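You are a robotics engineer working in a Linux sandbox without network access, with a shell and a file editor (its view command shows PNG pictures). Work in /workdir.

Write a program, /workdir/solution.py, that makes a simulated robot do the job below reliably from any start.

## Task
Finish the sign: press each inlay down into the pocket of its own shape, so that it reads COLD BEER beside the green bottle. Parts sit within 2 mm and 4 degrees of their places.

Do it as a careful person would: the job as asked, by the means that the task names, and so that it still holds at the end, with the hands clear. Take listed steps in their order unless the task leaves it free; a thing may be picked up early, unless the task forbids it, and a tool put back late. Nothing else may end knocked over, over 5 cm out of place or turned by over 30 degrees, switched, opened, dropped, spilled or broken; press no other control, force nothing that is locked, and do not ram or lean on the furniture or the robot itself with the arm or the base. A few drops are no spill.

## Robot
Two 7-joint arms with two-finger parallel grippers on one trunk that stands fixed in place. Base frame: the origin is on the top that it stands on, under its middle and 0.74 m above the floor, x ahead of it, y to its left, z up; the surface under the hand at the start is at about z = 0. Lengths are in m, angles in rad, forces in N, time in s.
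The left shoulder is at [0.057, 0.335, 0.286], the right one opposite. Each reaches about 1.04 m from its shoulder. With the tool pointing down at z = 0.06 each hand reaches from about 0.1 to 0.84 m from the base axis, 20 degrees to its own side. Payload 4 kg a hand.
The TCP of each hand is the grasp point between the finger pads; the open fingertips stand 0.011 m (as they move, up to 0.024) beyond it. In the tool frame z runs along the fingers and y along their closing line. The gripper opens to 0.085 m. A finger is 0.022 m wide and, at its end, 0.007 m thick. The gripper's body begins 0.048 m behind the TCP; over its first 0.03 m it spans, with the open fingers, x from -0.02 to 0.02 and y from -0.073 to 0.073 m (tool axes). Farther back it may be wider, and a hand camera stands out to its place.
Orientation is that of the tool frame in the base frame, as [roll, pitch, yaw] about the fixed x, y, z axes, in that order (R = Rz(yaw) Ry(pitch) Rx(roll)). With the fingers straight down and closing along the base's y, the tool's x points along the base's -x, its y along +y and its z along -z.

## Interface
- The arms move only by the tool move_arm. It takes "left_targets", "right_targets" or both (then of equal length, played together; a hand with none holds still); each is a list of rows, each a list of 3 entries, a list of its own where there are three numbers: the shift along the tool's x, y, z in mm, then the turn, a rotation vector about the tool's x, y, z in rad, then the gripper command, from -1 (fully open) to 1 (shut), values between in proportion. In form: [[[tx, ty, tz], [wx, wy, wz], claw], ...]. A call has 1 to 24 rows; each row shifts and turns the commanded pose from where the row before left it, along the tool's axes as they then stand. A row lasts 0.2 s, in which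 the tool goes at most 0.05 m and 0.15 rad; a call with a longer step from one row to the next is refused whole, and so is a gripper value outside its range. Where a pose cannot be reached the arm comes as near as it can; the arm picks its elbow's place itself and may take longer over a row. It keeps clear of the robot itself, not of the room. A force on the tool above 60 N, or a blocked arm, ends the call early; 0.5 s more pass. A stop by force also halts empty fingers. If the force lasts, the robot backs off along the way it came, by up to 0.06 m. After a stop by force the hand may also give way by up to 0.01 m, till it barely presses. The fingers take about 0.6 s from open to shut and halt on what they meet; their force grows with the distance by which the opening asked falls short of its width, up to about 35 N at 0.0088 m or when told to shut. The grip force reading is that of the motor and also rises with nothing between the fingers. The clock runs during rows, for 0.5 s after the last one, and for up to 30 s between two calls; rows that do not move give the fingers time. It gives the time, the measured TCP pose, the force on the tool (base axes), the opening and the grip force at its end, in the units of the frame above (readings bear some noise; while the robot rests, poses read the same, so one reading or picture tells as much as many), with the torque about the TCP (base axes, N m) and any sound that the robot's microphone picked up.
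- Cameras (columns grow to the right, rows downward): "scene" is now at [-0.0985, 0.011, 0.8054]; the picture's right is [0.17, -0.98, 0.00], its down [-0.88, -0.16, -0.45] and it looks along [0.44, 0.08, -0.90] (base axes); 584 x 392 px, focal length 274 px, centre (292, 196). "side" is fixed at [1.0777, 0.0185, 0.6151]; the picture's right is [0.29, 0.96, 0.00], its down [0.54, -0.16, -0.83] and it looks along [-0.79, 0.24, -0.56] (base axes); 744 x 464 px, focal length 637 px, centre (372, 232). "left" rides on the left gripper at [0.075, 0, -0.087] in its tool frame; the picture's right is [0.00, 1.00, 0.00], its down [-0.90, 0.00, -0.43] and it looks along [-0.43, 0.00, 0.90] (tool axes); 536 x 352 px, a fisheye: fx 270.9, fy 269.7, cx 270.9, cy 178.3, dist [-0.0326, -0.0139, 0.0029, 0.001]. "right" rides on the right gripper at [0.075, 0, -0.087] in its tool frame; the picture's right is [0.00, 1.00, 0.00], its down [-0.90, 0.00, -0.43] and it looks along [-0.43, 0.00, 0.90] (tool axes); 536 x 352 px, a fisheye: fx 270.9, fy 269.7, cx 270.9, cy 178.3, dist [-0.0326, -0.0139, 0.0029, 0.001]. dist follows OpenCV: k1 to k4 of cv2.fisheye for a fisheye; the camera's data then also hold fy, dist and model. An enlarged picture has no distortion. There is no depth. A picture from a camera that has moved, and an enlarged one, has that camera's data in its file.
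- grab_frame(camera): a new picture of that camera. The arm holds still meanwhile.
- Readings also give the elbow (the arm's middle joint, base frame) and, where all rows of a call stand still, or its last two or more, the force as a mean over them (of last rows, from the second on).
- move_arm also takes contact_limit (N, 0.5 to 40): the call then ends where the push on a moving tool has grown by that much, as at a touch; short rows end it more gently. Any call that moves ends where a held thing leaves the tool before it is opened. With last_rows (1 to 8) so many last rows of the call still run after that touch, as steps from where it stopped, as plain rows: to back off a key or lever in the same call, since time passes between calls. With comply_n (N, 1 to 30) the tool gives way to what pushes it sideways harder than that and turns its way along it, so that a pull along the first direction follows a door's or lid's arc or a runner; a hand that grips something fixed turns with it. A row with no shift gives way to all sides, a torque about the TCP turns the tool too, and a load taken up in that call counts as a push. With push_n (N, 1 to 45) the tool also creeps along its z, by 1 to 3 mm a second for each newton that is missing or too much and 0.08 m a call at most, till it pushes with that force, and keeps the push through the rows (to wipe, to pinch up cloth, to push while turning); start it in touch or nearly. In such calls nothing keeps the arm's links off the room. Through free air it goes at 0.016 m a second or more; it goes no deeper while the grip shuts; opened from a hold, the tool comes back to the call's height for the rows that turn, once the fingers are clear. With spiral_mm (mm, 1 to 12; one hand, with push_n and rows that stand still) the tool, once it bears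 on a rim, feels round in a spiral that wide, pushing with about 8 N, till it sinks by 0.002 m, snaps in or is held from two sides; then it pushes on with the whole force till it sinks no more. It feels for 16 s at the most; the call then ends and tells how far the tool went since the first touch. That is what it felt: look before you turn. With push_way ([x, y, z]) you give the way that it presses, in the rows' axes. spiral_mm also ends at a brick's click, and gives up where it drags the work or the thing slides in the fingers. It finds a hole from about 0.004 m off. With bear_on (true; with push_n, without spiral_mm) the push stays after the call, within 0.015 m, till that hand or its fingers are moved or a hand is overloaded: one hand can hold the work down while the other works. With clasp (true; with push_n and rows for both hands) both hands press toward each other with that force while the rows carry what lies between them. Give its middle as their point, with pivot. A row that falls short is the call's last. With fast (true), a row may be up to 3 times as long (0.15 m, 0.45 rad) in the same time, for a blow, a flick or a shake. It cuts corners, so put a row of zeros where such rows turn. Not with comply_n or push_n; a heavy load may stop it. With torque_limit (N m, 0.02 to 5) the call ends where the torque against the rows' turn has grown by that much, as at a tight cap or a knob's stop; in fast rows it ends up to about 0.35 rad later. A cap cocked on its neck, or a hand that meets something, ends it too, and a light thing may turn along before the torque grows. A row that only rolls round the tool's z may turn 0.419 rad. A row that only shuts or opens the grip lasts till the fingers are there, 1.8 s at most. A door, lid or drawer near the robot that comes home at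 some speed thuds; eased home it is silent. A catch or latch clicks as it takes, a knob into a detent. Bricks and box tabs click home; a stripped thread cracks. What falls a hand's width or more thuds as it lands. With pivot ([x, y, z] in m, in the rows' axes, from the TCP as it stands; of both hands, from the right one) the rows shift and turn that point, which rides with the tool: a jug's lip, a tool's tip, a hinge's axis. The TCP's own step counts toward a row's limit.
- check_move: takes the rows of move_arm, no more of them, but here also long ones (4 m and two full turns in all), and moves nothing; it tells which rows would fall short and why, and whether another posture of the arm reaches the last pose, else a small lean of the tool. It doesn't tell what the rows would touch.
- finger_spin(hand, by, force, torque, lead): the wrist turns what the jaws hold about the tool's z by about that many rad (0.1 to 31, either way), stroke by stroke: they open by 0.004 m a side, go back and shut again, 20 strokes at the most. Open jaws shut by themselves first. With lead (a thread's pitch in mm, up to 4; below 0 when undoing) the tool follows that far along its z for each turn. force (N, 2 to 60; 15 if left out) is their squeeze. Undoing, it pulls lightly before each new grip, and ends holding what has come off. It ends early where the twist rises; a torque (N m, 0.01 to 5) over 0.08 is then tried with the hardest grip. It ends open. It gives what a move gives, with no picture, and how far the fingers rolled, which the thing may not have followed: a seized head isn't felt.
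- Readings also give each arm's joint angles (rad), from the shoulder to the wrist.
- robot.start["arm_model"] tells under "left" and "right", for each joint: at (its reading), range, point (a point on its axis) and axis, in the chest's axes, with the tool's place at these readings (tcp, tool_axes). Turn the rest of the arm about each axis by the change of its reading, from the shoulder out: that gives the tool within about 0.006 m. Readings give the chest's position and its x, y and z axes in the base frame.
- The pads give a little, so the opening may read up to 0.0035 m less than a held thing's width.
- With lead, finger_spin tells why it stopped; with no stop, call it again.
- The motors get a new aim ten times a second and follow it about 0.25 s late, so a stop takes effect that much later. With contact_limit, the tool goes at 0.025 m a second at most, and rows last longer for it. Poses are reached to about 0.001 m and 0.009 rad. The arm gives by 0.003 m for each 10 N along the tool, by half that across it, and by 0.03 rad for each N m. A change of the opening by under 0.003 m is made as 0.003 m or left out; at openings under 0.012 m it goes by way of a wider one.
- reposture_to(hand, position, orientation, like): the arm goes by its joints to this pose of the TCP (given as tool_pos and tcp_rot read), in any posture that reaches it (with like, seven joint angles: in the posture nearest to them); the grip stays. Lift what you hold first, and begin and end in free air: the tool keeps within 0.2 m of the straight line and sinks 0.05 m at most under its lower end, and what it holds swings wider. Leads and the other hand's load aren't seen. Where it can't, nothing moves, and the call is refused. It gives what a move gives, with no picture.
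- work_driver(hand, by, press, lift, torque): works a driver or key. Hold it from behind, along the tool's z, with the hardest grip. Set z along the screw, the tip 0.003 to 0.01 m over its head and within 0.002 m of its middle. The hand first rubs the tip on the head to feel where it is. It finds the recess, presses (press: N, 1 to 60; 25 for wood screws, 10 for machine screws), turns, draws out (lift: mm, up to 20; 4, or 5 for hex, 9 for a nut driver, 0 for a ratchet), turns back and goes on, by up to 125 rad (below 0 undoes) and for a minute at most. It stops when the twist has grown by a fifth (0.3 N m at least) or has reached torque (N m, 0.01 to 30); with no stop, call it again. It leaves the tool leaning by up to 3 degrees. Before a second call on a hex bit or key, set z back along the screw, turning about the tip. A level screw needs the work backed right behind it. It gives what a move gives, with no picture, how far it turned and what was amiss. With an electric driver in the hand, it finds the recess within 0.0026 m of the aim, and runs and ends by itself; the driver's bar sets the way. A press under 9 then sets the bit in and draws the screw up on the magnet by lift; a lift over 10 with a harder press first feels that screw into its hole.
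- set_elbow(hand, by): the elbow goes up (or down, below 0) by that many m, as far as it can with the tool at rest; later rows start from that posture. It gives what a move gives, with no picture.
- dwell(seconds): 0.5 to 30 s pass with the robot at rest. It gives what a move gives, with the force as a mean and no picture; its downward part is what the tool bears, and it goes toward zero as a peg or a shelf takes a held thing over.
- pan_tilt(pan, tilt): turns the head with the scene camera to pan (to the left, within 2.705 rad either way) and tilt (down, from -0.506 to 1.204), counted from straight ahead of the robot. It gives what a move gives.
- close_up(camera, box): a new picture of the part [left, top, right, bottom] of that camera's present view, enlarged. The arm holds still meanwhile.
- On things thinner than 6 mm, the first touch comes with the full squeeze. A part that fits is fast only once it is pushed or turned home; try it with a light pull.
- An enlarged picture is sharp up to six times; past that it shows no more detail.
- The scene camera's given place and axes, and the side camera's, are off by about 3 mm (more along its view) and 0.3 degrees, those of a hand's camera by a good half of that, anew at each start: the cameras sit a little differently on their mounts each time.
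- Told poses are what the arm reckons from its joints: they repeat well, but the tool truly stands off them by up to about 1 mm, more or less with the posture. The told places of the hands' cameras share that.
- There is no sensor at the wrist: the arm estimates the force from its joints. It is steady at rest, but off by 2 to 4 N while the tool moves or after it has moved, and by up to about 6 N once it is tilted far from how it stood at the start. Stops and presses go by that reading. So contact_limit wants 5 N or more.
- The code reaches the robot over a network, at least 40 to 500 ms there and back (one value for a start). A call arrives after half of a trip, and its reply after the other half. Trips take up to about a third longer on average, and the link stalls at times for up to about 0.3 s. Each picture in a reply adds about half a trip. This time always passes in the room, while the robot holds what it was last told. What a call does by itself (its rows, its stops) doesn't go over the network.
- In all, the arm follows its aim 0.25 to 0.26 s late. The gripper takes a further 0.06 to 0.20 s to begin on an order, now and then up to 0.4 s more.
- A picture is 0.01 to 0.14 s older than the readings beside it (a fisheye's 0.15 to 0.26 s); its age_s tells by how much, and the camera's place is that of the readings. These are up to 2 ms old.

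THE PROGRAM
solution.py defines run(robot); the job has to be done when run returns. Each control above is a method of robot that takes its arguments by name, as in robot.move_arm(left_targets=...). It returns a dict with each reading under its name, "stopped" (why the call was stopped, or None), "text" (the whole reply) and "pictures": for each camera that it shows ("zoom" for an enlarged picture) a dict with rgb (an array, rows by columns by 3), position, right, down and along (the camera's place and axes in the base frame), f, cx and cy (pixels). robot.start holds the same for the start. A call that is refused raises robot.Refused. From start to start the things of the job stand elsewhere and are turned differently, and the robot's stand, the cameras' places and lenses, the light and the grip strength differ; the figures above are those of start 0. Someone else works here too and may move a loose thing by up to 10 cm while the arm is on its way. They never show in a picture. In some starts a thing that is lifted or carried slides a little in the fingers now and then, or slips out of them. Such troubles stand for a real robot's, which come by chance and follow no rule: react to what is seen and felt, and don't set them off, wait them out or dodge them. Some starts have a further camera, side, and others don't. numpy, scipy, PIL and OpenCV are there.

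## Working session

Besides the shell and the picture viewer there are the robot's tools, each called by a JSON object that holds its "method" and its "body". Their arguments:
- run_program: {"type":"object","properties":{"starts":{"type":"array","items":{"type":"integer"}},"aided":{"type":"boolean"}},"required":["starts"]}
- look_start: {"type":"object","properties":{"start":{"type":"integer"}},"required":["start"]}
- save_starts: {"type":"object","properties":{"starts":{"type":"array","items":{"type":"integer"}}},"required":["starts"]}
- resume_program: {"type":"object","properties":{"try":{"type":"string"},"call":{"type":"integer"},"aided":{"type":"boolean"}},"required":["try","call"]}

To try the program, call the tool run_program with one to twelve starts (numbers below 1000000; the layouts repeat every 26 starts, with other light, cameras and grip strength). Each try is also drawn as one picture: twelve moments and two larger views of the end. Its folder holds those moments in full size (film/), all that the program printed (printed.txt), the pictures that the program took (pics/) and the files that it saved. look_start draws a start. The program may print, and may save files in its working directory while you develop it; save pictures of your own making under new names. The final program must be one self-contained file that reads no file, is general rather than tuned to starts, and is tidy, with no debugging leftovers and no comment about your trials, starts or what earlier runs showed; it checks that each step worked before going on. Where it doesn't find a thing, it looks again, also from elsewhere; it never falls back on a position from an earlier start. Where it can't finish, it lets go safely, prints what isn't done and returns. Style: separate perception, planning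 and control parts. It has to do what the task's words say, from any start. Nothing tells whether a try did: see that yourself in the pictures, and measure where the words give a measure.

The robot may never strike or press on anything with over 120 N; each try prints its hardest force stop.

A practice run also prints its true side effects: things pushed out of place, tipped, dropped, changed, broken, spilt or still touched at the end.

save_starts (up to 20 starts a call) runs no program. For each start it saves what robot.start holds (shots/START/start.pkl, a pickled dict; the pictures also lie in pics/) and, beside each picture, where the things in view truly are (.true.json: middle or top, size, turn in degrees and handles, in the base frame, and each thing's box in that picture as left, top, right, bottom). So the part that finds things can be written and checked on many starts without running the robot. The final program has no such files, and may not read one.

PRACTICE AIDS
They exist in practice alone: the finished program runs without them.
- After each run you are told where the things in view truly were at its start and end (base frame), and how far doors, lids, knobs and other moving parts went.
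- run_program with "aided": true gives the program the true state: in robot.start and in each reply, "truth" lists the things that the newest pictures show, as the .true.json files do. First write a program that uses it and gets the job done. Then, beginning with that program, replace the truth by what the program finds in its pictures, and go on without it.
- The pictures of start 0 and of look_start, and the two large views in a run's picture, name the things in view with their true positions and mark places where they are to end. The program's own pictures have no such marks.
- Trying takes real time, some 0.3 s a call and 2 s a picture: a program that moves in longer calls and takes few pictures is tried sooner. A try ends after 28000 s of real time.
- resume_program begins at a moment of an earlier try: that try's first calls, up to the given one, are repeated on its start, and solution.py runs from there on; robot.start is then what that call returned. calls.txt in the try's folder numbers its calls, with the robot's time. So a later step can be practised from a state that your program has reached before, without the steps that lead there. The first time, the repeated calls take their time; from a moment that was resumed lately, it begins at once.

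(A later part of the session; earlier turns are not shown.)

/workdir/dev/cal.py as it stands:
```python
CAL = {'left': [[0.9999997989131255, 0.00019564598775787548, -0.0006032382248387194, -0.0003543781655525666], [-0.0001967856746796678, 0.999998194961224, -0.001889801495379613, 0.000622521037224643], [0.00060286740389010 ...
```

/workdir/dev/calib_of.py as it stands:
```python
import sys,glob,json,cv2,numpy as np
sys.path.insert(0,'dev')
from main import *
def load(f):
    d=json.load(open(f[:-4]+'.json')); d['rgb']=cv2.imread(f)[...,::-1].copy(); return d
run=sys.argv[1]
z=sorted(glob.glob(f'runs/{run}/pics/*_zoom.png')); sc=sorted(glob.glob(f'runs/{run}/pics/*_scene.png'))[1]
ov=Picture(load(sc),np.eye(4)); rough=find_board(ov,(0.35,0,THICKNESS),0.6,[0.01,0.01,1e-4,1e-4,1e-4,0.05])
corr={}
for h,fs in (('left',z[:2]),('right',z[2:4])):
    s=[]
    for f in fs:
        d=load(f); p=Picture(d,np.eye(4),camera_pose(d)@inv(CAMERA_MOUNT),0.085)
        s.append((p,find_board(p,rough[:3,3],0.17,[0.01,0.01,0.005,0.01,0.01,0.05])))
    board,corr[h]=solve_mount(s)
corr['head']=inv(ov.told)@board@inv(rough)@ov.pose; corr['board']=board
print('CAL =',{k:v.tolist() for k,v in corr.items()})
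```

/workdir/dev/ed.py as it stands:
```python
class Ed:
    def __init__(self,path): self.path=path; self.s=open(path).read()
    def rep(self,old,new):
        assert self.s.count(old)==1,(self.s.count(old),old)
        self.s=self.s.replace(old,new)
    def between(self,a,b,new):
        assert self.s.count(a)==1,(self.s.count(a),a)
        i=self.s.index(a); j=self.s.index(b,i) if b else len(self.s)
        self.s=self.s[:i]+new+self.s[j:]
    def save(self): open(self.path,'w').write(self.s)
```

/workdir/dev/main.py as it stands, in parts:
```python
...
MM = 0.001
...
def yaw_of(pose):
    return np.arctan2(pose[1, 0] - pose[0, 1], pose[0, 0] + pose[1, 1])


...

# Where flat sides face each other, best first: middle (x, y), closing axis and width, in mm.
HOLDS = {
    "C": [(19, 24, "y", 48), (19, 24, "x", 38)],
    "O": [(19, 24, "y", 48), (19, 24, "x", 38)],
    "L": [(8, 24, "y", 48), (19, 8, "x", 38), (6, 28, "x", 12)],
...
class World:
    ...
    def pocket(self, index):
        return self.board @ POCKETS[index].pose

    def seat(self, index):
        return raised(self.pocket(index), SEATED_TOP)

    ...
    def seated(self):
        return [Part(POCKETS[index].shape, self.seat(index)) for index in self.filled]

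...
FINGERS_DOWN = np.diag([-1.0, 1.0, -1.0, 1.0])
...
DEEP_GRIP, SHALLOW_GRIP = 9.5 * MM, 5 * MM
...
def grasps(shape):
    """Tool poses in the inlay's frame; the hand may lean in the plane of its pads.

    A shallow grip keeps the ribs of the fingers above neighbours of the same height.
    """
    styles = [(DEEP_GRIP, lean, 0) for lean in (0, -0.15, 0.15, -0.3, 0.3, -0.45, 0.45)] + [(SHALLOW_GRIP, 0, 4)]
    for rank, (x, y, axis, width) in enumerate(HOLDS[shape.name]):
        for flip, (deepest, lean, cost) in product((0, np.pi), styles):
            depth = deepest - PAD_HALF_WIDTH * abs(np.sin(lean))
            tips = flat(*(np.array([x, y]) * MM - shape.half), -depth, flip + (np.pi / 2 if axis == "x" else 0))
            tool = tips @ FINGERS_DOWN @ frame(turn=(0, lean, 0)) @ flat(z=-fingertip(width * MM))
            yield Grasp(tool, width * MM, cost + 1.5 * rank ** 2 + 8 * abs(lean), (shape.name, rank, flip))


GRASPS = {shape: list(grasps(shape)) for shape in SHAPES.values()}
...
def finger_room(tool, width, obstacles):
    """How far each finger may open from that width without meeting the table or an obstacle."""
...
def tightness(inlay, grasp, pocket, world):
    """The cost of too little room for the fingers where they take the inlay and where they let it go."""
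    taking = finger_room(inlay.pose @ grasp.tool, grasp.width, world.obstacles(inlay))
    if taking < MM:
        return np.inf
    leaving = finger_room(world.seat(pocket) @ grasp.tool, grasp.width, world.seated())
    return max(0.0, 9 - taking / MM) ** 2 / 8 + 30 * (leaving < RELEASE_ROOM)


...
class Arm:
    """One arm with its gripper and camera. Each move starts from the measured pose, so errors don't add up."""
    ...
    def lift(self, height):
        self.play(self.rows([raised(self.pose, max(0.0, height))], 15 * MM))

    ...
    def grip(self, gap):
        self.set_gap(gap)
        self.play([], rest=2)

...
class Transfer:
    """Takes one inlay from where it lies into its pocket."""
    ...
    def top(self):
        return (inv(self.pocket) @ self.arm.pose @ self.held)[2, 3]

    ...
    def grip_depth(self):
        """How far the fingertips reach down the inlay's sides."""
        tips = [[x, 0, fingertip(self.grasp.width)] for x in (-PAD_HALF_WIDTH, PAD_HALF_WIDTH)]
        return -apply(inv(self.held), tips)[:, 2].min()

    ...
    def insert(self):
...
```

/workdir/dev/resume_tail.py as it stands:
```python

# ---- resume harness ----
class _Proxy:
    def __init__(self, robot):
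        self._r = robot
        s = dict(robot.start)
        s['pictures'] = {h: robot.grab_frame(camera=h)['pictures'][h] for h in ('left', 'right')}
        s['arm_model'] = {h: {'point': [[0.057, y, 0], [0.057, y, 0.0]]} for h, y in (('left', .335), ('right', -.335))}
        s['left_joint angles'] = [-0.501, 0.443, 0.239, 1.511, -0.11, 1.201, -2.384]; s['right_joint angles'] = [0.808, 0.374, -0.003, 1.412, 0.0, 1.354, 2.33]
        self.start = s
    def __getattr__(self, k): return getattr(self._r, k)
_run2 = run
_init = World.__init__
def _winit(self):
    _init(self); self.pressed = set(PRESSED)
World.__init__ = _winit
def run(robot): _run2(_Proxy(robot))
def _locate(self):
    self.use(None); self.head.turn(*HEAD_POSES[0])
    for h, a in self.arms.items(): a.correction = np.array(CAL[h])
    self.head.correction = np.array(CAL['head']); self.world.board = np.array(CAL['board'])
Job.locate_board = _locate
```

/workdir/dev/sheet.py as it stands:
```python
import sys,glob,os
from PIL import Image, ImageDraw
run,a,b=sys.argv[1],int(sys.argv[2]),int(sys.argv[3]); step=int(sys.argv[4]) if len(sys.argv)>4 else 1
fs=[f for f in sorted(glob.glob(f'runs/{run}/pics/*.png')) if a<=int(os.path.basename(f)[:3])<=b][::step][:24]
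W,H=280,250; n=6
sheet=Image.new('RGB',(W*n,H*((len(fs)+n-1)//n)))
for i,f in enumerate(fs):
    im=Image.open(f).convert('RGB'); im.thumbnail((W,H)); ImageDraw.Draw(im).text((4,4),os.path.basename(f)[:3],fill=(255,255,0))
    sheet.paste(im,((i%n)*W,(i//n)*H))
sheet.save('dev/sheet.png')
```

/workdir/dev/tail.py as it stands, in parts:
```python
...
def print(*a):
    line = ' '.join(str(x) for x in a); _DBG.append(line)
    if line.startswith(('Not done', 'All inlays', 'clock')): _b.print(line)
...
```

View /workdir/dev/sheet.png

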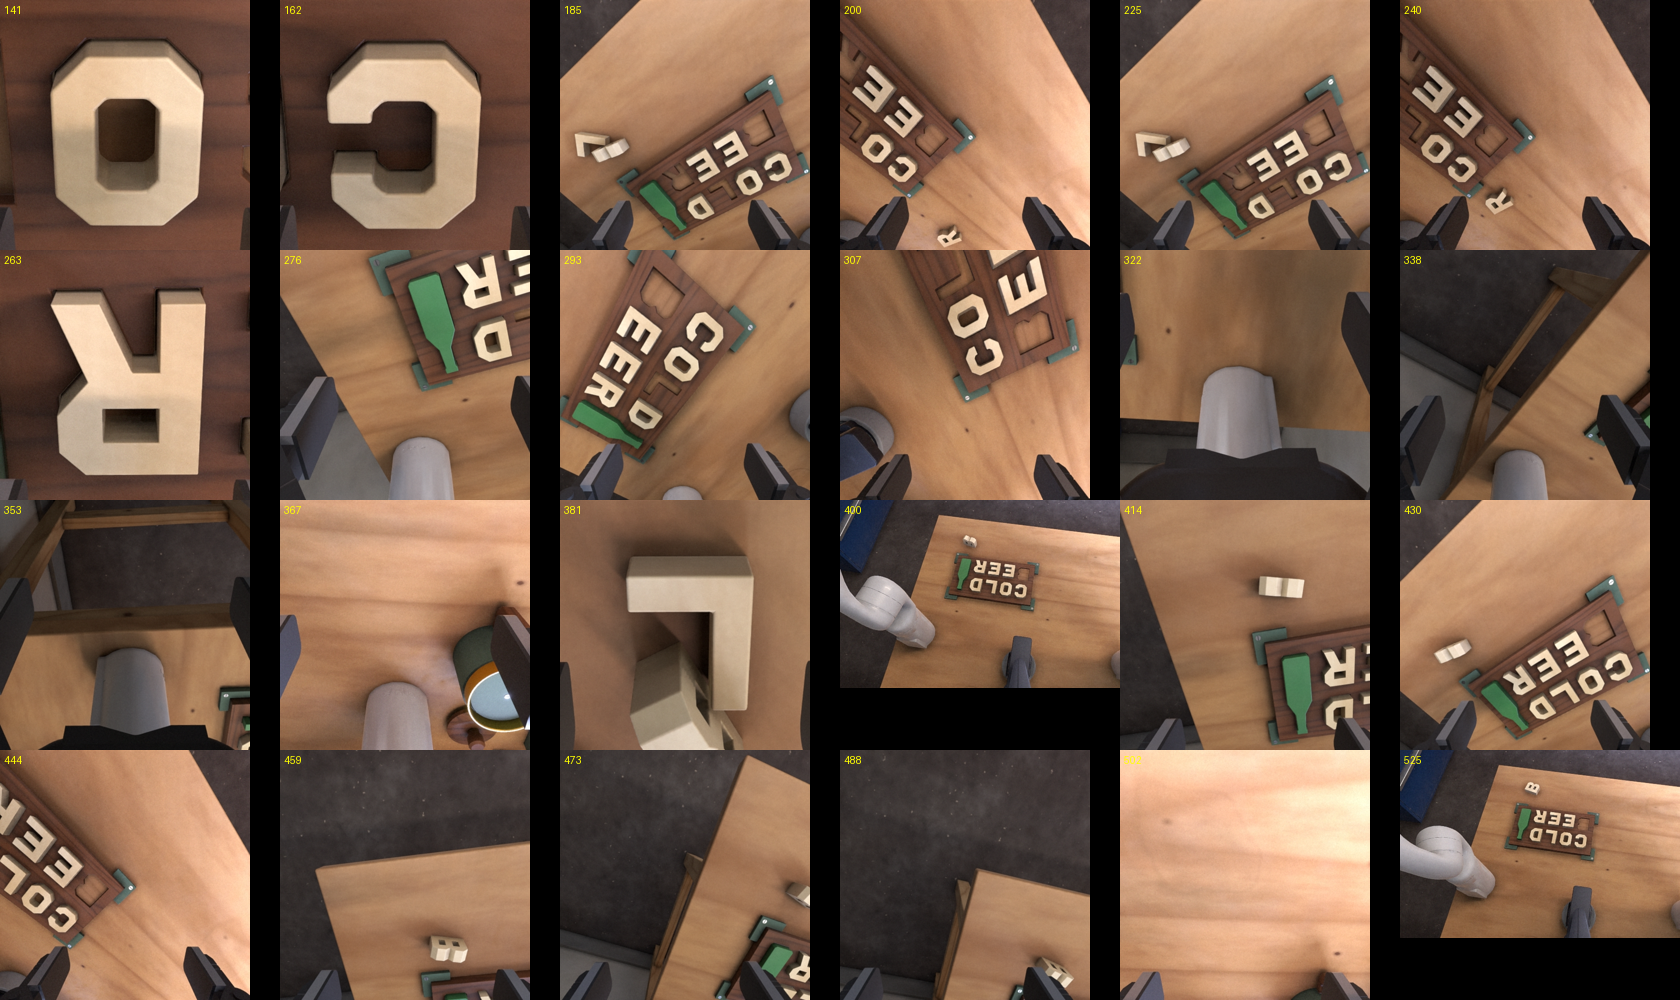

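```bash
cd /workdir && python3 dev/calib_of.py 042_start25 > dev/cal.py && cat > dev/t25.py <<'E'

def run(robot):
    p = _Proxy(robot)
    arm = Arm(p, 'left')
    def rep(tag):
        for cam in ('left', 'scene'):
            r = robot.grab_frame(camera=cam)
            for t in r.get('truth', []):
                if 'letter-l' in t['name']: print(tag, cam, t['centre'], t['yaw'], t['tilt'])
        print(tag, 'pose', arm.pose[:3, 3].round(4), 'yaw', round(np.degrees(yaw_of(arm.pose @ FINGERS_DOWN))), 'gap', arm.gap, arm.stopped)
    arm.claw = 1.0
    rep('slipped')
    arm.grip(arm.gap + 6 * MM); rep('opened')
    arm.lift(0.1 - arm.pose[2, 3]); rep('lifted')
E
(cat dev/main.py dev/cal.py; echo "PRESSED=[]"; cat dev/resume_tail.py dev/t25.py) > solution.py && python3 -c "import solution"
```

```text
(no output)
```

{"method": "resume_program", "body": {"try": "042_start25", "call": 216, "aided": true}}

```text
start 25: the program ran to its end; ended at 427 s after 10 calls; force stops 0; side effects: sg l2 on the floor; picture: runs/043_start25/film.png
truly, at the start (base frame, m): letter-c inlay middle [0.462, 0.19, 0.009], turned 74.0 degrees; letter-o inlay middle [0.106, 0.12, 0.009], turned 18.0 degrees; letter-l inlay middle [0.422, 0.366, 0.009], turned 146.0 degrees; letter-d inlay middle [0.453, -0.106, 0.009], turned 51.0 degrees; letter-b inlay middle [0.445, 0.267, 0.009], turned -8.0 degrees; letter-e inlay middle [0.475, 0.045, 0.009], turned 116.0 degrees; letter-e inlay middle [0.45, 0.119, 0.009], turned 170.0 degrees; letter-r inlay middle [0.331, -0.087, 0.009], turned -75.0 degrees; bottle-shaped inlay middle [0.262, 0.307, 0.009], turned -93.0 degrees; sign board middle [0.285, 0.13, 0.009], turned 90.0 degrees
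truly, at the end (base frame, m): letter-c inlay middle [0.249, 0.026, 0.021], turned 90.0 degrees; letter-o inlay middle [0.249, 0.079, 0.021], turned 90.0 degrees; letter-l inlay middle [0.058, 0.987, -0.731], turned -57.0 degrees; letter-d inlay middle [0.249, 0.183, 0.021], turned 90.0 degrees; letter-b inlay middle [0.32, 0.026, 0.021], turned 90.0 degrees; letter-e inlay middle [0.321, 0.13, 0.021], turned 90.0 degrees; letter-e inlay middle [0.32, 0.079, 0.021], turned 90.0 degrees; letter-r inlay middle [0.321, 0.182, 0.021], turned 89.0 degrees; bottle-shaped inlay middle [0.285, 0.236, 0.021], turned 90.0 degrees; sign board middle [0.285, 0.13, 0.009], turned 90.0 degrees; handle hoop middle [0.185, -0.448, 0.041], turned 0.0 degrees
slipped left [0.253, 0.811, -0.633] 7.0 71
slipped scene [0.109, 0.934, -0.674] 19.0 96
slipped pose [0.4323 0.3788 0.0806] yaw -124 gap 0.0139 stopped in row 3 (left hand): the held thing left the tool; the commanded pose is now the measured one
opened left [0.058, 0.987, -0.731] -57.0 180
opened scene [0.058, 0.987, -0.731] -57.0 180
opened pose [0.4322 0.3787 0.0804] yaw -124 gap 0.0199 None
lifted left [0.058, 0.987, -0.731] -57.0 180
lifted scene [0.058, 0.987, -0.731] -57.0 180
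lifted pose [0.4322 0.3785 0.1004] yaw -124 gap 0.0199 None
```

```bash
cd /workdir && python3 - <<'E'
import sys; sys.path.insert(0,'dev')
from ed import Ed
e=Ed('dev/main.py')
e.rep("+ [(SHALLOW_GRIP, 0, 4)]","+ [(SHALLOW_GRIP, 0, 6)]")
e.rep('''# Where flat sides face each other, best first: middle (x, y), closing axis and width, in mm.
''','''# Where flat sides face each other, best first: middle (x, y), closing axis and width, in mm.
# The O's second hold is off its middle, where a finger's rib would wedge in the opening of the C beside it.
''')
e.rep('''"O": [(19, 24, "y", 48), (19, 24, "x", 38)],''','''"O": [(19, 24, "y", 48), (19, 28, "x", 38)],''')
e.rep('''    """The cost of too little room for the fingers where they take the inlay and where they let it go."""
''','''    """The cost of too little room for the fingers where they take the inlay and where they let it go.

    As they press it home they may slide down its sides, so there they need room at any depth.
    """
''')
e.rep("finger_room(world.seat(pocket) @ grasp.tool, grasp.width, world.seated())","finger_room(world.pocket(pocket) @ grasp.tool, grasp.width, world.seated())")
e.save()
E
python3 dev/plan_sim.py main | grep -n "rank\|SHALLOW\|STUCK\|time"
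python3 dev/calib_of.py 039_start222 > dev/cal.py
cat > dev/force_x.py <<'E'

for _s, _gs in GRASPS.items():
    GRASPS[_s] = [g._replace(cost=g.cost - 45 * (g.key[1] == (2 if _s.green else 1))) for g in _gs]
_loosen = Transfer.loosen
def _l(self):
    room = finger_room(self.arm.pose, self.grasp.width, self.world.seated())
    _loosen(self)
    print(self.arm.hand, self.grasp.key[:2], 'depth %.1f room %.1f top %.1f gap %.1f' % (self.grip_depth() / MM, room / MM, self.top() / MM, self.arm.gap / MM))
Transfer.loosen = _l
E
(cat dev/main.py dev/cal.py; echo "PRESSED=[0,2,3,4,5,6,7]"; cat dev/resume_tail.py dev/force_x.py) > solution.py && python3 -c "import solution"
```

```text
14:12 9 Cr | Or | Dr | Er | Er | Rr | Ll | Bl lean0.15 | br rank1 op7
27:25 9 Cr | Or | Dr | Er | Er | Rr | Ll | Bl | br rank1 op6
28:time 0.24776939347259 0.6807534694671631
```

{"method": "resume_program", "body": {"try": "039_start222", "call": 159}}

```text
start 222: the program ran to its end; ended at 380 s after 55 calls; force stops 0; side effects: none; picture: runs/044_start222/film.png
truly, at the start (base frame, m): letter-c inlay middle [0.509, 0.219, 0.009], turned 167.0 degrees; letter-o inlay middle [0.184, -0.113, 0.009], turned -64.0 degrees; letter-l inlay middle [0.501, 0.311, 0.009], turned -42.0 degrees; letter-d inlay middle [0.342, -0.143, 0.009], turned 24.0 degrees; letter-b inlay middle [0.4, 0.331, 0.009], turned 33.0 degrees; letter-e inlay middle [0.457, -0.029, 0.009], turned 61.0 degrees; letter-e inlay middle [0.448, 0.054, 0.009], turned -151.0 degrees; letter-r inlay middle [0.378, -0.067, 0.009], turned 20.0 degrees; bottle-shaped inlay middle [0.249, 0.34, 0.009], turned -131.0 degrees; sign board middle [0.285, 0.13, 0.009], turned 90.0 degrees
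truly, at the end (base frame, m): letter-c inlay middle [0.249, 0.025, 0.021], turned 90.0 degrees; letter-o inlay middle [0.249, 0.077, 0.021], turned -90.0 degrees; letter-l inlay middle [0.249, 0.13, 0.021], turned 90.0 degrees; letter-d inlay middle [0.249, 0.182, 0.021], turned 90.0 degrees; letter-b inlay middle [0.321, 0.025, 0.021], turned 90.0 degrees; letter-e inlay middle [0.321, 0.077, 0.021], turned 90.0 degrees; letter-e inlay middle [0.321, 0.129, 0.021], turned 90.0 degrees; letter-r inlay middle [0.322, 0.182, 0.021], turned 90.0 degrees; bottle-shaped inlay middle [0.285, 0.236, 0.021], turned 90.0 degrees; handle hoop middle [0.185, -0.448, 0.041], turned 0.0 degrees
right ('bottle', 2) depth 10.6 room 12.0 top 10.7 gap 18.5
left ('O', 1) depth 8.6 room -2.3 top 11.8 gap 41.2
All inlays are in their pockets.
```

```bash
cd /workdir && cp dev/main.py solution.py && cp dev/main.py dev/final_v3.py && diff dev/final_v2.py solution.py; awk 'length>120' solution.py | wc -l; python3 -m pyflakes solution.py 2>&1 | head
```

```text
127a128
> # The O's second hold is off its middle, where a finger's rib would wedge in the opening of the C beside it.
130c131
<     "O": [(19, 24, "y", 48), (19, 24, "x", 38)],
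---
>     "O": [(19, 24, "y", 48), (19, 28, "x", 38)],
245a247,249
>     def obstacles(self, inlay):
>         return [part for part in self.loose if norm(part.pose[:3, 3] - inlay.pose[:3, 3]) > 20 * MM] + self.fixed()
> 
286c290,292
< FINGER_THICKNESS = 7.5 * MM
---
> 
> # The pad and the rib on its back: half the width, the finger's thickness there and the distance from the tip.
> FINGER_PARTS = [(PAD_HALF_WIDTH, 7.5 * MM, 0.0), (7 * MM, 14.3 * MM, 6.5 * MM)]
635c641,642
< GRIP_DEPTH = 9.5 * MM
---
> DEEP_GRIP, SHALLOW_GRIP = 9.5 * MM, 5 * MM
> AMPLE_ROOM, RELEASE_ROOM = 12 * MM, 3 * MM
684c691,695
<     """Tool poses in the inlay's frame; the hand may lean in the plane of its pads."""
---
>     """Tool poses in the inlay's frame; the hand may lean in the plane of its pads.
> 
>     A shallow grip keeps the ribs of the fingers above neighbours of the same height.
>     """
>     styles = [(DEEP_GRIP, lean, 0) for lean in (0, -0.15, 0.15, -0.3, 0.3, -0.45, 0.45)] + [(SHALLOW_GRIP, 0, 6)]
686,687c697,698
<         for flip, lean in product((0, np.pi), (0, -0.15, 0.15, -0.3, 0.3, -0.45, 0.45)):
<             depth = GRIP_DEPTH - PAD_HALF_WIDTH * abs(np.sin(lean))
---
>         for flip, (deepest, lean, cost) in product((0, np.pi), styles):
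>             depth = deepest - PAD_HALF_WIDTH * abs(np.sin(lean))
690c701
<             yield Grasp(tool, width * MM, 1.5 * rank + 8 * abs(lean), (shape.name, rank, flip))
---
>             yield Grasp(tool, width * MM, cost + 1.5 * rank ** 2 + 8 * abs(lean), (shape.name, rank, flip))
700,712c711,724
< def finger_room(inlay, grasp, world):
<     """How far each finger may stand off the inlay's side without meeting anything else."""
<     tool = inlay.pose @ grasp.tool
<     others = [part for part in world.loose if norm(part.pose[:3, 3] - inlay.pose[:3, 3]) > 20 * MM] + world.fixed()
<     outward = np.arange(0, 20) * MM
<     x, y, side = np.meshgrid(np.linspace(-1, 1, 5) * (PAD_HALF_WIDTH + MM), outward + grasp.width / 2, (-1, 1))
<     tips = apply(tool, np.stack([x, y * side, np.full(x.shape, fingertip(grasp.width))], axis=-1))
<     blocked = tips[..., 2] < MM
<     for shape, pose in others:
<         if norm(pose[:2, 3] - tool[:2, 3]) < norm(shape.half) + 60 * MM:
<             local = apply(inv(pose), tips)
<             blocked |= (shape.distance(local) < 0) & (local[..., 2] < 1.5 * MM)
<     return min(outward[blocked.any(axis=(1, 2))], default=outward[-1]) - FINGER_THICKNESS
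---
> def finger_room(tool, width, obstacles):
>     """How far each finger may open from that width without meeting the table or an obstacle."""
>     room = AMPLE_ROOM
>     for half_width, thickness, from_tip in FINGER_PARTS:
>         outward = np.arange(0, thickness + AMPLE_ROOM, MM)
>         x, y, side = np.meshgrid(np.linspace(-1, 1, 5) * (half_width + MM), outward + width / 2, (-1, 1))
>         underside = apply(tool, np.stack([x, y * side, np.full(x.shape, fingertip(width) - from_tip)], axis=-1))
>         blocked = underside[..., 2] < MM
>         for shape, pose in obstacles:
>             if norm(pose[:2, 3] - tool[:2, 3]) < norm(shape.half) + 70 * MM:
>                 local = apply(inv(pose), underside)
>                 blocked |= (shape.distance(local) < 0) & (local[..., 2] < 0.5 * MM)
>         room = min([room, *outward[blocked.any(axis=(1, 2))] - thickness])
>     return room
716c728,741
<     return grasp.width + 2 * np.clip(finger_room(inlay, grasp, world) / 2, 1.5 * MM, 7 * MM)
---
>     room = finger_room(inlay.pose @ grasp.tool, grasp.width, world.obstacles(inlay))
>     return grasp.width + 2 * max(room / 2, 1.5 * MM)
> 
> 
> def tightness(inlay, grasp, pocket, world):
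>     """The cost of too little room for the fingers where they take the inlay and where they let it go.
> 
>     As they press it home they may slide down its sides, so there they need room at any depth.
>     """
>     taking = finger_room(inlay.pose @ grasp.tool, grasp.width, world.obstacles(inlay))
>     if taking < MM:
>         return np.inf
>     leaving = finger_room(world.pocket(pocket) @ grasp.tool, grasp.width, world.seated())
>     return max(0.0, 9 - taking / MM) ** 2 / 8 + 30 * (leaving < RELEASE_ROOM)
743,744c768,769
<             room = finger_room(inlay, grasp, world)
<             if room < MM:
---
>             base = grasp.cost + tightness(inlay, grasp, pocket, world) - urgency
>             if base == np.inf:
746d770
<             base = grasp.cost + max(0.0, 9 - room / MM) ** 2 / 8 - urgency
1002a1027,1031
>     def loosen(self):
>         """Opens the fingers a little, and less where a neighbour in the sign could catch on them."""
>         room = finger_room(self.arm.pose, self.grasp.width, self.world.seated())
>         self.arm.grip(self.grasp.width + 2 * np.clip(room, 1.5 * MM, RELEASE_ROOM))
> 
1005c1034
<         self.arm.grip(self.grasp.width + 6 * MM)
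---
>         self.loosen()
1036c1065
<         self.arm.grip(self.grasp.width + 6 * MM)
---
>         self.loosen()
0
python3.13: No module named pyflakes
```

{"method": "run_program", "body": {"starts": [232,233,234,235,236,237,238,239,240,241,242,243]}}

```text
start 232: the program ran to its end; ended at 415 s after 217 calls; force stops 0; side effects: none; picture: runs/045_start232/film.png
truly, at the start (base frame, m): letter-c inlay middle [0.488, 0.22, 0.009], turned -78.0 degrees; letter-o inlay middle [0.217, -0.164, 0.009], turned -127.0 degrees; letter-l inlay middle [0.411, 0.346, 0.009], turned -2.0 degrees; letter-d inlay middle [0.455, -0.169, 0.009], turned 43.0 degrees; letter-b inlay middle [0.347, 0.335, 0.009], turned -158.0 degrees; letter-e inlay middle [0.412, 0.022, 0.009], turned -125.0 degrees; letter-e inlay middle [0.479, 0.116, 0.009], turned 108.0 degrees; letter-r inlay middle [0.427, -0.079, 0.009], turned 45.0 degrees; bottle-shaped inlay middle [0.219, 0.316, 0.009], turned -91.0 degrees; sign board middle [0.285, 0.13, 0.009], turned 90.0 degrees
truly, at the end (base frame, m): letter-c inlay middle [0.249, 0.026, 0.021], turned 90.0 degrees; letter-o inlay middle [0.249, 0.079, 0.021], turned -90.0 degrees; letter-l inlay middle [0.248, 0.13, 0.021], turned 90.0 degrees; letter-d inlay middle [0.248, 0.183, 0.021], turned 90.0 degrees; letter-b inlay middle [0.321, 0.026, 0.021], turned 89.0 degrees; letter-e inlay middle [0.321, 0.079, 0.021], turned 90.0 degrees; letter-e inlay middle [0.321, 0.13, 0.021], turned 90.0 degrees; letter-r inlay middle [0.321, 0.182, 0.021], turned 90.0 degrees; bottle-shaped inlay middle [0.285, 0.237, 0.021], turned 90.0 degrees; handle hoop middle [0.185, -0.448, 0.041], turned 0.0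 degrees
the right arm did not arrive (stopped in row 10 (right hand): the held thing left the tool; the commanded pose is now the measured one)
All inlays are in their pockets.

start 233: the program ran to its end; ended at 416 s after 229 calls; force stops 0; side effects: none; picture: runs/045_start233/film.png
truly, at the start (base frame, m): letter-c inlay middle [0.462, 0.19, 0.009], turned 74.0 degrees; letter-o inlay middle [0.106, 0.12, 0.009], turned 18.0 degrees; letter-l inlay middle [0.422, 0.366, 0.009], turned 146.0 degrees; letter-d inlay middle [0.453, -0.106, 0.009], turned 51.0 degrees; letter-b inlay middle [0.445, 0.267, 0.009], turned -8.0 degrees; letter-e inlay middle [0.475, 0.045, 0.009], turned 116.0 degrees; letter-e inlay middle [0.45, 0.119, 0.009], turned 170.0 degrees; letter-r inlay middle [0.331, -0.087, 0.009], turned -75.0 degrees; bottle-shaped inlay middle [0.262, 0.307, 0.009], turned -93.0 degrees; sign board middle [0.285, 0.13, 0.009], turned 90.0 degrees
truly, at the end (base frame, m): letter-c inlay middle [0.25, 0.026, 0.021], turned 90.0 degrees; letter-o inlay middle [0.249, 0.078, 0.021], turned 90.0 degrees; letter-l inlay middle [0.249, 0.13, 0.021], turned 90.0 degrees; letter-d inlay middle [0.249, 0.182, 0.021], turned 90.0 degrees; letter-b inlay middle [0.321, 0.026, 0.021], turned 90.0 degrees; letter-e inlay middle [0.321, 0.13, 0.021], turned 90.0 degrees; letter-e inlay middle [0.322, 0.079, 0.021], turned 90.0 degrees; letter-r inlay middle [0.321, 0.182, 0.021], turned 90.0 degrees; bottle-shaped inlay middle [0.285, 0.236, 0.021], turned 90.0 degrees; handle hoop middle [0.185, -0.448, 0.041], turned 0.0 degrees
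the right arm did not arrive (stopped in row 7 (right hand): the held thing left the tool; the commanded pose is now the measured one)
All inlays are in their pockets.

start 234: the program ran to its end; ended at 354 s after 211 calls; force stops 0; side effects: none; picture: runs/045_start234/film.png
truly, at the start (base frame, m): letter-c inlay middle [0.441, 0.232, 0.009], turned 100.0 degrees; letter-o inlay middle [0.13, -0.121, 0.009], turned -149.0 degrees; letter-l inlay middle [0.52, 0.311, 0.009], turned 1.0 degrees; letter-d inlay middle [0.471, -0.124, 0.009], turned -55.0 degrees; letter-b inlay middle [0.443, 0.314, 0.009], turned -107.0 degrees; letter-e inlay middle [0.451, 0.065, 0.009], turned -164.0 degrees; letter-e inlay middle [0.434, 0.15, 0.009], turned 101.0 degrees; letter-r inlay middle [0.319, -0.094, 0.009], turned -93.0 degrees; bottle-shaped inlay middle [0.259, 0.317, 0.009], turned -91.0 degrees; sign board middle [0.285, 0.13, 0.009], turned 90.0 degrees
truly, at the end (base frame, m): letter-c inlay middle [0.249, 0.026, 0.021], turned 90.0 degrees; letter-o inlay middle [0.249, 0.078, 0.021], turned -90.0 degrees; letter-l inlay middle [0.249, 0.13, 0.021], turned 90.0 degrees; letter-d inlay middle [0.249, 0.182, 0.021], turned 90.0 degrees; letter-b inlay middle [0.321, 0.026, 0.021], turned 90.0 degrees; letter-e inlay middle [0.32, 0.13, 0.021], turned 90.0 degrees; letter-e inlay middle [0.32, 0.078, 0.021], turned 90.0 degrees; letter-r inlay middle [0.32, 0.182, 0.021], turned 90.0 degrees; bottle-shaped inlay middle [0.284, 0.236, 0.021], turned 90.0 degrees; handle hoop middle [0.185, -0.448, 0.041], turned 0.0 degrees
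All inlays are in their pockets.

start 235: the program ran to its end; ended at 415 s after 221 calls; force stops 0; side effects: none; picture: runs/045_start235/film.png
truly, at the start (base frame, m): letter-c inlay middle [0.455, 0.226, 0.009], turned 136.0 degrees; letter-o inlay middle [0.131, -0.109, 0.009], turned 78.0 degrees; letter-l inlay middle [0.388, 0.31, 0.009], turned 97.0 degrees; letter-d inlay middle [0.412, -0.048, 0.009], turned -128.0 degrees; letter-b inlay middle [0.271, 0.353, 0.009], turned -30.0 degrees; letter-e inlay middle [0.487, -0.019, 0.009], turned 161.0 degrees; letter-e inlay middle [0.433, 0.131, 0.009], turned -161.0 degrees; letter-r inlay middle [0.393, -0.199, 0.009], turned 12.0 degrees; bottle-shaped inlay middle [0.117, 0.216, 0.009], turned 52.0 degrees; sign board middle [0.285, 0.13, 0.009], turned 90.0 degrees
truly, at the end (base frame, m): letter-c inlay middle [0.249, 0.025, 0.021], turned 90.0 degrees; letter-o inlay middle [0.25, 0.078, 0.021], turned 90.0 degrees; letter-l inlay middle [0.249, 0.129, 0.021], turned 90.0 degrees; letter-d inlay middle [0.25, 0.182, 0.021], turned 90.0 degrees; letter-b inlay middle [0.321, 0.025, 0.021], turned 90.0 degrees; letter-e inlay middle [0.322, 0.077, 0.021], turned 90.0 degrees; letter-e inlay middle [0.322, 0.129, 0.021], turned 90.0 degrees; letter-r inlay middle [0.322, 0.182, 0.021], turned 90.0 degrees; bottle-shaped inlay middle [0.286, 0.236, 0.021], turned 90.0 degrees; handle hoop middle [0.185, -0.448, 0.041], turned 0.0 degrees
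the R is not where it was seen
All inlays are in their pockets.

start 236: the program ran to its end; ended at 1243 s after 1353 calls; force stops 0; side effects: none; picture: runs/045_start236/film.png
truly, at the start (base frame, m): letter-c inlay middle [0.443, 0.191, 0.009], turned -107.0 degrees; letter-o inlay middle [0.262, -0.132, 0.009], turned 15.0 degrees; letter-l inlay middle [0.466, 0.3, 0.009], turned -110.0 degrees; letter-d inlay middle [0.427, 0.033, 0.009], turned -167.0 degrees; letter-b inlay middle [0.337, 0.327, 0.009], turned 160.0 degrees; letter-e inlay middle [0.504, 0.056, 0.009], turned 11.0 degrees; letter-e inlay middle [0.424, 0.116, 0.009], turned 117.0 degrees; letter-r inlay middle [0.425, -0.06, 0.009], turned -59.0 degrees; bottle-shaped inlay middle [0.156, 0.283, 0.009], turned 164.0 degrees; sign board middle [0.285, 0.13, 0.009], turned 90.0 degrees
truly, at the end (base frame, m): letter-c inlay middle [0.249, 0.026, 0.021], turned 90.0 degrees; letter-o inlay middle [0.249, 0.078, 0.021], turned 91.0 degrees; letter-l inlay middle [0.249, 0.13, 0.021], turned 90.0 degrees; letter-d inlay middle [0.249, 0.183, 0.021], turned 90.0 degrees; letter-b inlay middle [0.321, 0.027, 0.021], turned 90.0 degrees; letter-e inlay middle [0.321, 0.078, 0.021], turned 90.0 degrees; letter-e inlay middle [0.321, 0.13, 0.021], turned 90.0 degrees; letter-r inlay middle [0.321, 0.182, 0.021], turned 90.0 degrees; bottle-shaped inlay middle [0.13, 0.298, 0.009], turned -49.0 degrees; handle hoop middle [0.185, -0.448, 0.041], turned 0.0 degrees
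the C is not in the fingers
the right arm did not arrive (stopped in row 3 (right hand): the held thing left the tool; the commanded pose is now the measured one)
the right arm did not arrive (stopped in row 3 (right hand): the held thing left the tool; the commanded pose is now the measured one)
the bottle is not where it was seen
the bottle is not where it was seen
the bottle is not where it was seen
the bottle is not where it was seen
the bottle is not where it was seen
the bottle is not where it was seen
the bottle is not where it was seen
the bottle is not where it was seen
the bottle is not where it was seen
the bottle is not where it was seen
the bottle is not where it was seen
the bottle is not where it was seen
the bottle is not where it was seen
the bottle is not where it was seen
the bottle is not where it was seen
the bottle is not where it was seen
the bottle is not where it was seen
the bottle is not where it was seen
the bottle is not where it was seen
the bottle is not where it was seen
the bottle is not where it was seen
the bottle is not where it was seen
Not done: bottle

start 237: the program ran to its end; ended at 366 s after 200 calls; force stops 0; side effects: none; picture: runs/045_start237/film.png
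truly, at the start (base frame, m): letter-c inlay middle [0.5, 0.127, 0.009], turned -158.0 degrees; letter-o inlay middle [0.149, 0.011, 0.009], turned -99.0 degrees; letter-l inlay middle [0.426, 0.295, 0.009], turned 15.0 degrees; letter-d inlay middle [0.464, -0.138, 0.009], turned -6.0 degrees; letter-b inlay middle [0.355, 0.324, 0.009], turned -120.0 degrees; letter-e inlay middle [0.44, -0.03, 0.009], turned -55.0 degrees; letter-e inlay middle [0.422, 0.111, 0.009], turned -156.0 degrees; letter-r inlay middle [0.357, -0.149, 0.009], turned -161.0 degrees; bottle-shaped inlay middle [0.06, 0.212, 0.009], turned -122.0 degrees; sign board middle [0.285, 0.13, 0.009], turned 90.0 degrees
truly, at the end (base frame, m): letter-c inlay middle [0.249, 0.026, 0.021], turned 90.0 degrees; letter-o inlay middle [0.249, 0.078, 0.021], turned -90.0 degrees; letter-l inlay middle [0.248, 0.13, 0.021], turned 90.0 degrees; letter-d inlay middle [0.248, 0.182, 0.021], turned 90.0 degrees; letter-b inlay middle [0.321, 0.026, 0.021], turned 90.0 degrees; letter-e inlay middle [0.321, 0.078, 0.021], turned 90.0 degrees; letter-e inlay middle [0.32, 0.13, 0.021], turned 90.0 degrees; letter-r inlay middle [0.321, 0.182, 0.021], turned 90.0 degrees; bottle-shaped inlay middle [0.285, 0.236, 0.021], turned 90.0 degrees; handle hoop middle [0.185, -0.448, 0.041], turned 0.0 degrees
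All inlays are in their pockets.

start 238: the program ran to its end; ended at 332 s after 200 calls; force stops 0; side effects: none; picture: runs/045_start238/film.png
truly, at the start (base frame, m): letter-c inlay middle [0.515, 0.211, 0.009], turned -28.0 degrees; letter-o inlay middle [0.153, -0.047, 0.009], turned -78.0 degrees; letter-l inlay middle [0.473, 0.335, 0.009], turned 153.0 degrees; letter-d inlay middle [0.384, -0.172, 0.009], turned -41.0 degrees; letter-b inlay middle [0.377, 0.346, 0.009], turned 91.0 degrees; letter-e inlay middle [0.421, 0.038, 0.009], turned 109.0 degrees; letter-e inlay middle [0.406, 0.16, 0.009], turned 13.0 degrees; letter-r inlay middle [0.338, -0.072, 0.009], turned 29.0 degrees; bottle-shaped inlay middle [0.249, 0.343, 0.009], turned -43.0 degrees; sign board middle [0.285, 0.13, 0.009], turned 90.0 degrees
truly, at the end (base frame, m): letter-c inlay middle [0.249, 0.026, 0.021], turned 90.0 degrees; letter-o inlay middle [0.249, 0.077, 0.021], turned -90.0 degrees; letter-l inlay middle [0.249, 0.13, 0.021], turned 90.0 degrees; letter-d inlay middle [0.249, 0.182, 0.021], turned 90.0 degrees; letter-b inlay middle [0.321, 0.025, 0.021], turned 90.0 degrees; letter-e inlay middle [0.321, 0.13, 0.021], turned 90.0 degrees; letter-e inlay middle [0.321, 0.078, 0.021], turned 90.0 degrees; letter-r inlay middle [0.321, 0.181, 0.021], turned 90.0 degrees; bottle-shaped inlay middle [0.284, 0.236, 0.021], turned 90.0 degrees; handle hoop middle [0.185, -0.448, 0.041], turned 0.0 degrees
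All inlays are in their pockets.

start 239: the program ran to its end; ended at 340 s after 197 calls; force stops 0; side effects: none; picture: runs/045_start239/film.png
truly, at the start (base frame, m): letter-c inlay middle [0.502, 0.231, 0.009], turned -65.0 degrees; letter-o inlay middle [0.207, -0.138, 0.009], turned -15.0 degrees; letter-l inlay middle [0.498, 0.318, 0.009], turned 41.0 degrees; letter-d inlay middle [0.424, -0.032, 0.009], turned 35.0 degrees; letter-b inlay middle [0.412, 0.276, 0.009], turned -158.0 degrees; letter-e inlay middle [0.415, 0.119, 0.009], turned 132.0 degrees; letter-e inlay middle [0.43, 0.196, 0.009], turned -31.0 degrees; letter-r inlay middle [0.336, -0.062, 0.009], turned -159.0 degrees; bottle-shaped inlay middle [0.115, 0.213, 0.009], turned -108.0 degrees; sign board middle [0.285, 0.13, 0.009], turned 90.0 degrees
truly, at the end (base frame, m): letter-c inlay middle [0.249, 0.026, 0.021], turned 90.0 degrees; letter-o inlay middle [0.248, 0.078, 0.021], turned -90.0 degrees; letter-l inlay middle [0.249, 0.13, 0.021], turned 90.0 degrees; letter-d inlay middle [0.249, 0.182, 0.021], turned 90.0 degrees; letter-b inlay middle [0.32, 0.025, 0.021], turned 90.0 degrees; letter-e inlay middle [0.32, 0.13, 0.021], turned 90.0 degrees; letter-e inlay middle [0.321, 0.078, 0.021], turned 90.0 degrees; letter-r inlay middle [0.321, 0.182, 0.021], turned 90.0 degrees; bottle-shaped inlay middle [0.284, 0.236, 0.021], turned 90.0 degrees; handle hoop middle [0.185, -0.448, 0.041], turned 0.0 degrees
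All inlays are in their pockets.

start 240: the program ran to its end; ended at 364 s after 203 calls; force stops 0; side effects: none; picture: runs/045_start240/film.png
truly, at the start (base frame, m): letter-c inlay middle [0.472, 0.215, 0.009], turned -58.0 degrees; letter-o inlay middle [0.113, -0.041, 0.009], turned 38.0 degrees; letter-l inlay middle [0.477, 0.324, 0.009], turned -123.0 degrees; letter-d inlay middle [0.45, -0.037, 0.009], turned -58.0 degrees; letter-b inlay middle [0.37, 0.342, 0.009], turned 46.0 degrees; letter-e inlay middle [0.419, 0.041, 0.009], turned -170.0 degrees; letter-e inlay middle [0.452, 0.111, 0.009], turned 104.0 degrees; letter-r inlay middle [0.26, -0.058, 0.009], turned 89.0 degrees; bottle-shaped inlay middle [0.191, 0.349, 0.009], turned 85.0 degrees; sign board middle [0.285, 0.13, 0.009], turned 90.0 degrees
truly, at the end (base frame, m): letter-c inlay middle [0.249, 0.026, 0.021], turned 90.0 degrees; letter-o inlay middle [0.249, 0.078, 0.021], turned 90.0 degrees; letter-l inlay middle [0.249, 0.131, 0.021], turned 90.0 degrees; letter-d inlay middle [0.249, 0.183, 0.021], turned 90.0 degrees; letter-b inlay middle [0.321, 0.027, 0.021], turned 91.0 degrees; letter-e inlay middle [0.321, 0.13, 0.021], turned 90.0 degrees; letter-e inlay middle [0.321, 0.078, 0.021], turned 90.0 degrees; letter-r inlay middle [0.32, 0.182, 0.021], turned 90.0 degrees; bottle-shaped inlay middle [0.284, 0.237, 0.021], turned 90.0 degrees; handle hoop middle [0.185, -0.448, 0.041], turned 0.0 degrees
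All inlays are in their pockets.

start 241: the program ran to its end; ended at 415 s after 208 calls; force stops 0; side effects: none; picture: runs/045_start241/film.png
truly, at the start (base frame, m): letter-c inlay middle [0.41, 0.154, 0.009], turned 104.0 degrees; letter-o inlay middle [0.122, 0.06, 0.009], turned -83.0 degrees; letter-l inlay middle [0.449, 0.269, 0.009], turned 137.0 degrees; letter-d inlay middle [0.338, -0.143, 0.009], turned 166.0 degrees; letter-b inlay middle [0.37, 0.347, 0.009], turned -124.0 degrees; letter-e inlay middle [0.302, -0.065, 0.009], turned -176.0 degrees; letter-e inlay middle [0.484, 0.18, 0.009], turned 136.0 degrees; letter-r inlay middle [0.175, -0.156, 0.009], turned 74.0 degrees; bottle-shaped inlay middle [0.236, 0.326, 0.009], turned 105.0 degrees; sign board middle [0.285, 0.13, 0.009], turned 90.0 degrees
truly, at the end (base frame, m): letter-c inlay middle [0.249, 0.026, 0.021], turned 90.0 degrees; letter-o inlay middle [0.249, 0.077, 0.021], turned -90.0 degrees; letter-l inlay middle [0.249, 0.129, 0.021], turned 90.0 degrees; letter-d inlay middle [0.249, 0.182, 0.021], turned 90.0 degrees; letter-b inlay middle [0.321, 0.025, 0.021], turned 90.0 degrees; letter-e inlay middle [0.321, 0.077, 0.021], turned 90.0 degrees; letter-e inlay middle [0.321, 0.129, 0.021], turned 90.0 degrees; letter-r inlay middle [0.321, 0.181, 0.021], turned 90.0 degrees; bottle-shaped inlay middle [0.286, 0.235, 0.021], turned 90.0 degrees; handle hoop middle [0.185, -0.448, 0.041], turned 0.0 degrees
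All inlays are in their pockets.

start 242: the program ran to its end; ended at 338 s after 205 calls; force stops 0; side effects: none; picture: runs/045_start242/film.png
truly, at the start (base frame, m): letter-c inlay middle [0.486, 0.219, 0.009], turned -75.0 degrees; letter-o inlay middle [0.197, -0.079, 0.009], turned -75.0 degrees; letter-l inlay middle [0.489, 0.34, 0.009], turned 26.0 degrees; letter-d inlay middle [0.464, -0.15, 0.009], turned -58.0 degrees; letter-b inlay middle [0.405, 0.273, 0.009], turned -7.0 degrees; letter-e inlay middle [0.429, -0.013, 0.009], turned -90.0 degrees; letter-e inlay middle [0.423, 0.077, 0.009], turned 35.0 degrees; letter-r inlay middle [0.332, -0.131, 0.009], turned 9.0 degrees; bottle-shaped inlay middle [0.104, 0.196, 0.009], turned 91.0 degrees; sign board middle [0.285, 0.13, 0.009], turned 90.0 degrees
truly, at the end (base frame, m): letter-c inlay middle [0.249, 0.026, 0.021], turned 90.0 degrees; letter-o inlay middle [0.249, 0.078, 0.021], turned -90.0 degrees; letter-l inlay middle [0.249, 0.13, 0.021], turned 90.0 degrees; letter-d inlay middle [0.249, 0.182, 0.021], turned 90.0 degrees; letter-b inlay middle [0.321, 0.026, 0.021], turned 90.0 degrees; letter-e inlay middle [0.321, 0.13, 0.021], turned 90.0 degrees; letter-e inlay middle [0.322, 0.078, 0.021], turned 90.0 degrees; letter-r inlay middle [0.321, 0.182, 0.021], turned 91.0 degrees; bottle-shaped inlay middle [0.285, 0.237, 0.021], turned 90.0 degrees; handle hoop middle [0.185, -0.448, 0.041], turned 0.0 degrees
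All inlays are in their pockets.

start 243: the program ran to its end; ended at 399 s after 221 calls; force stops 0; side effects: none; picture: runs/045_start243/film.png
truly, at the start (base frame, m): letter-c inlay middle [0.467, 0.251, 0.009], turned 71.0 degrees; letter-o inlay middle [0.125, -0.1, 0.009], turned 51.0 degrees; letter-l inlay middle [0.458, 0.36, 0.009], turned 97.0 degrees; letter-d inlay middle [0.476, -0.128, 0.009], turned -145.0 degrees; letter-b inlay middle [0.362, 0.347, 0.009], turned -62.0 degrees; letter-e inlay middle [0.478, 0.028, 0.009], turned 157.0 degrees; letter-e inlay middle [0.421, 0.165, 0.009], turned -51.0 degrees; letter-r inlay middle [0.361, -0.102, 0.009], turned -20.0 degrees; bottle-shaped inlay middle [0.24, 0.32, 0.009], turned 99.0 degrees; sign board middle [0.285, 0.13, 0.009], turned 90.0 degrees
truly, at the end (base frame, m): letter-c inlay middle [0.249, 0.026, 0.021], turned 90.0 degrees; letter-o inlay middle [0.249, 0.078, 0.021], turned 90.0 degrees; letter-l inlay middle [0.249, 0.13, 0.021], turned 90.0 degrees; letter-d inlay middle [0.249, 0.182, 0.021], turned 90.0 degrees; letter-b inlay middle [0.321, 0.026, 0.021], turned 90.0 degrees; letter-e inlay middle [0.321, 0.078, 0.021], turned 90.0 degrees; letter-e inlay middle [0.321, 0.13, 0.021], turned 90.0 degrees; letter-r inlay middle [0.321, 0.182, 0.021], turned 90.0 degrees; bottle-shaped inlay middle [0.285, 0.236, 0.021], turned 90.0 degrees; handle hoop middle [0.185, -0.448, 0.041], turned 0.0 degrees
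the left arm did not arrive (stopped in row 4 (left hand): the held thing left the tool; the commanded pose is now the measured one)
All inlays are in their pockets.
```

```bash
cd /workdir && ls runs/045_start236/pics | grep png | sed 's/_zoom.png//' | tr '\n' ' '; echo; awk '{print $4}' runs/045_start236/calls.txt | sort | uniq -c; python3 dev/sheet.py 045_start236 195 600
```

```text
000_left.png 000_right.png 000_scene.png 000_side.png 005_scene.png 008 012 016 021 024 030 037 040 052 056 063 065 078 081 089 091 1018 1026 1030 103 106 1073 1081 1085 1128 1136 1140 114 116 1182 1190 1195 1237 1245 1249 127 1292 1300 1304 131 1346 1355 1359 139 1401 1409 143 150 153 159 163 169 171 184 192 202 212 222 235 240 243 250 252 262 269 275 277 288 315 320 360 369 373 416 424 429 471 480 484 527 535 539 582 590 595 637 646 650 692 701 705 747 756 760 803 811 815 857 862 866 908 917 921 963 971 976 
    931 check_move
    106 close_up
      1 grab_frame
    314 move_arm
      1 pan_tilt
```

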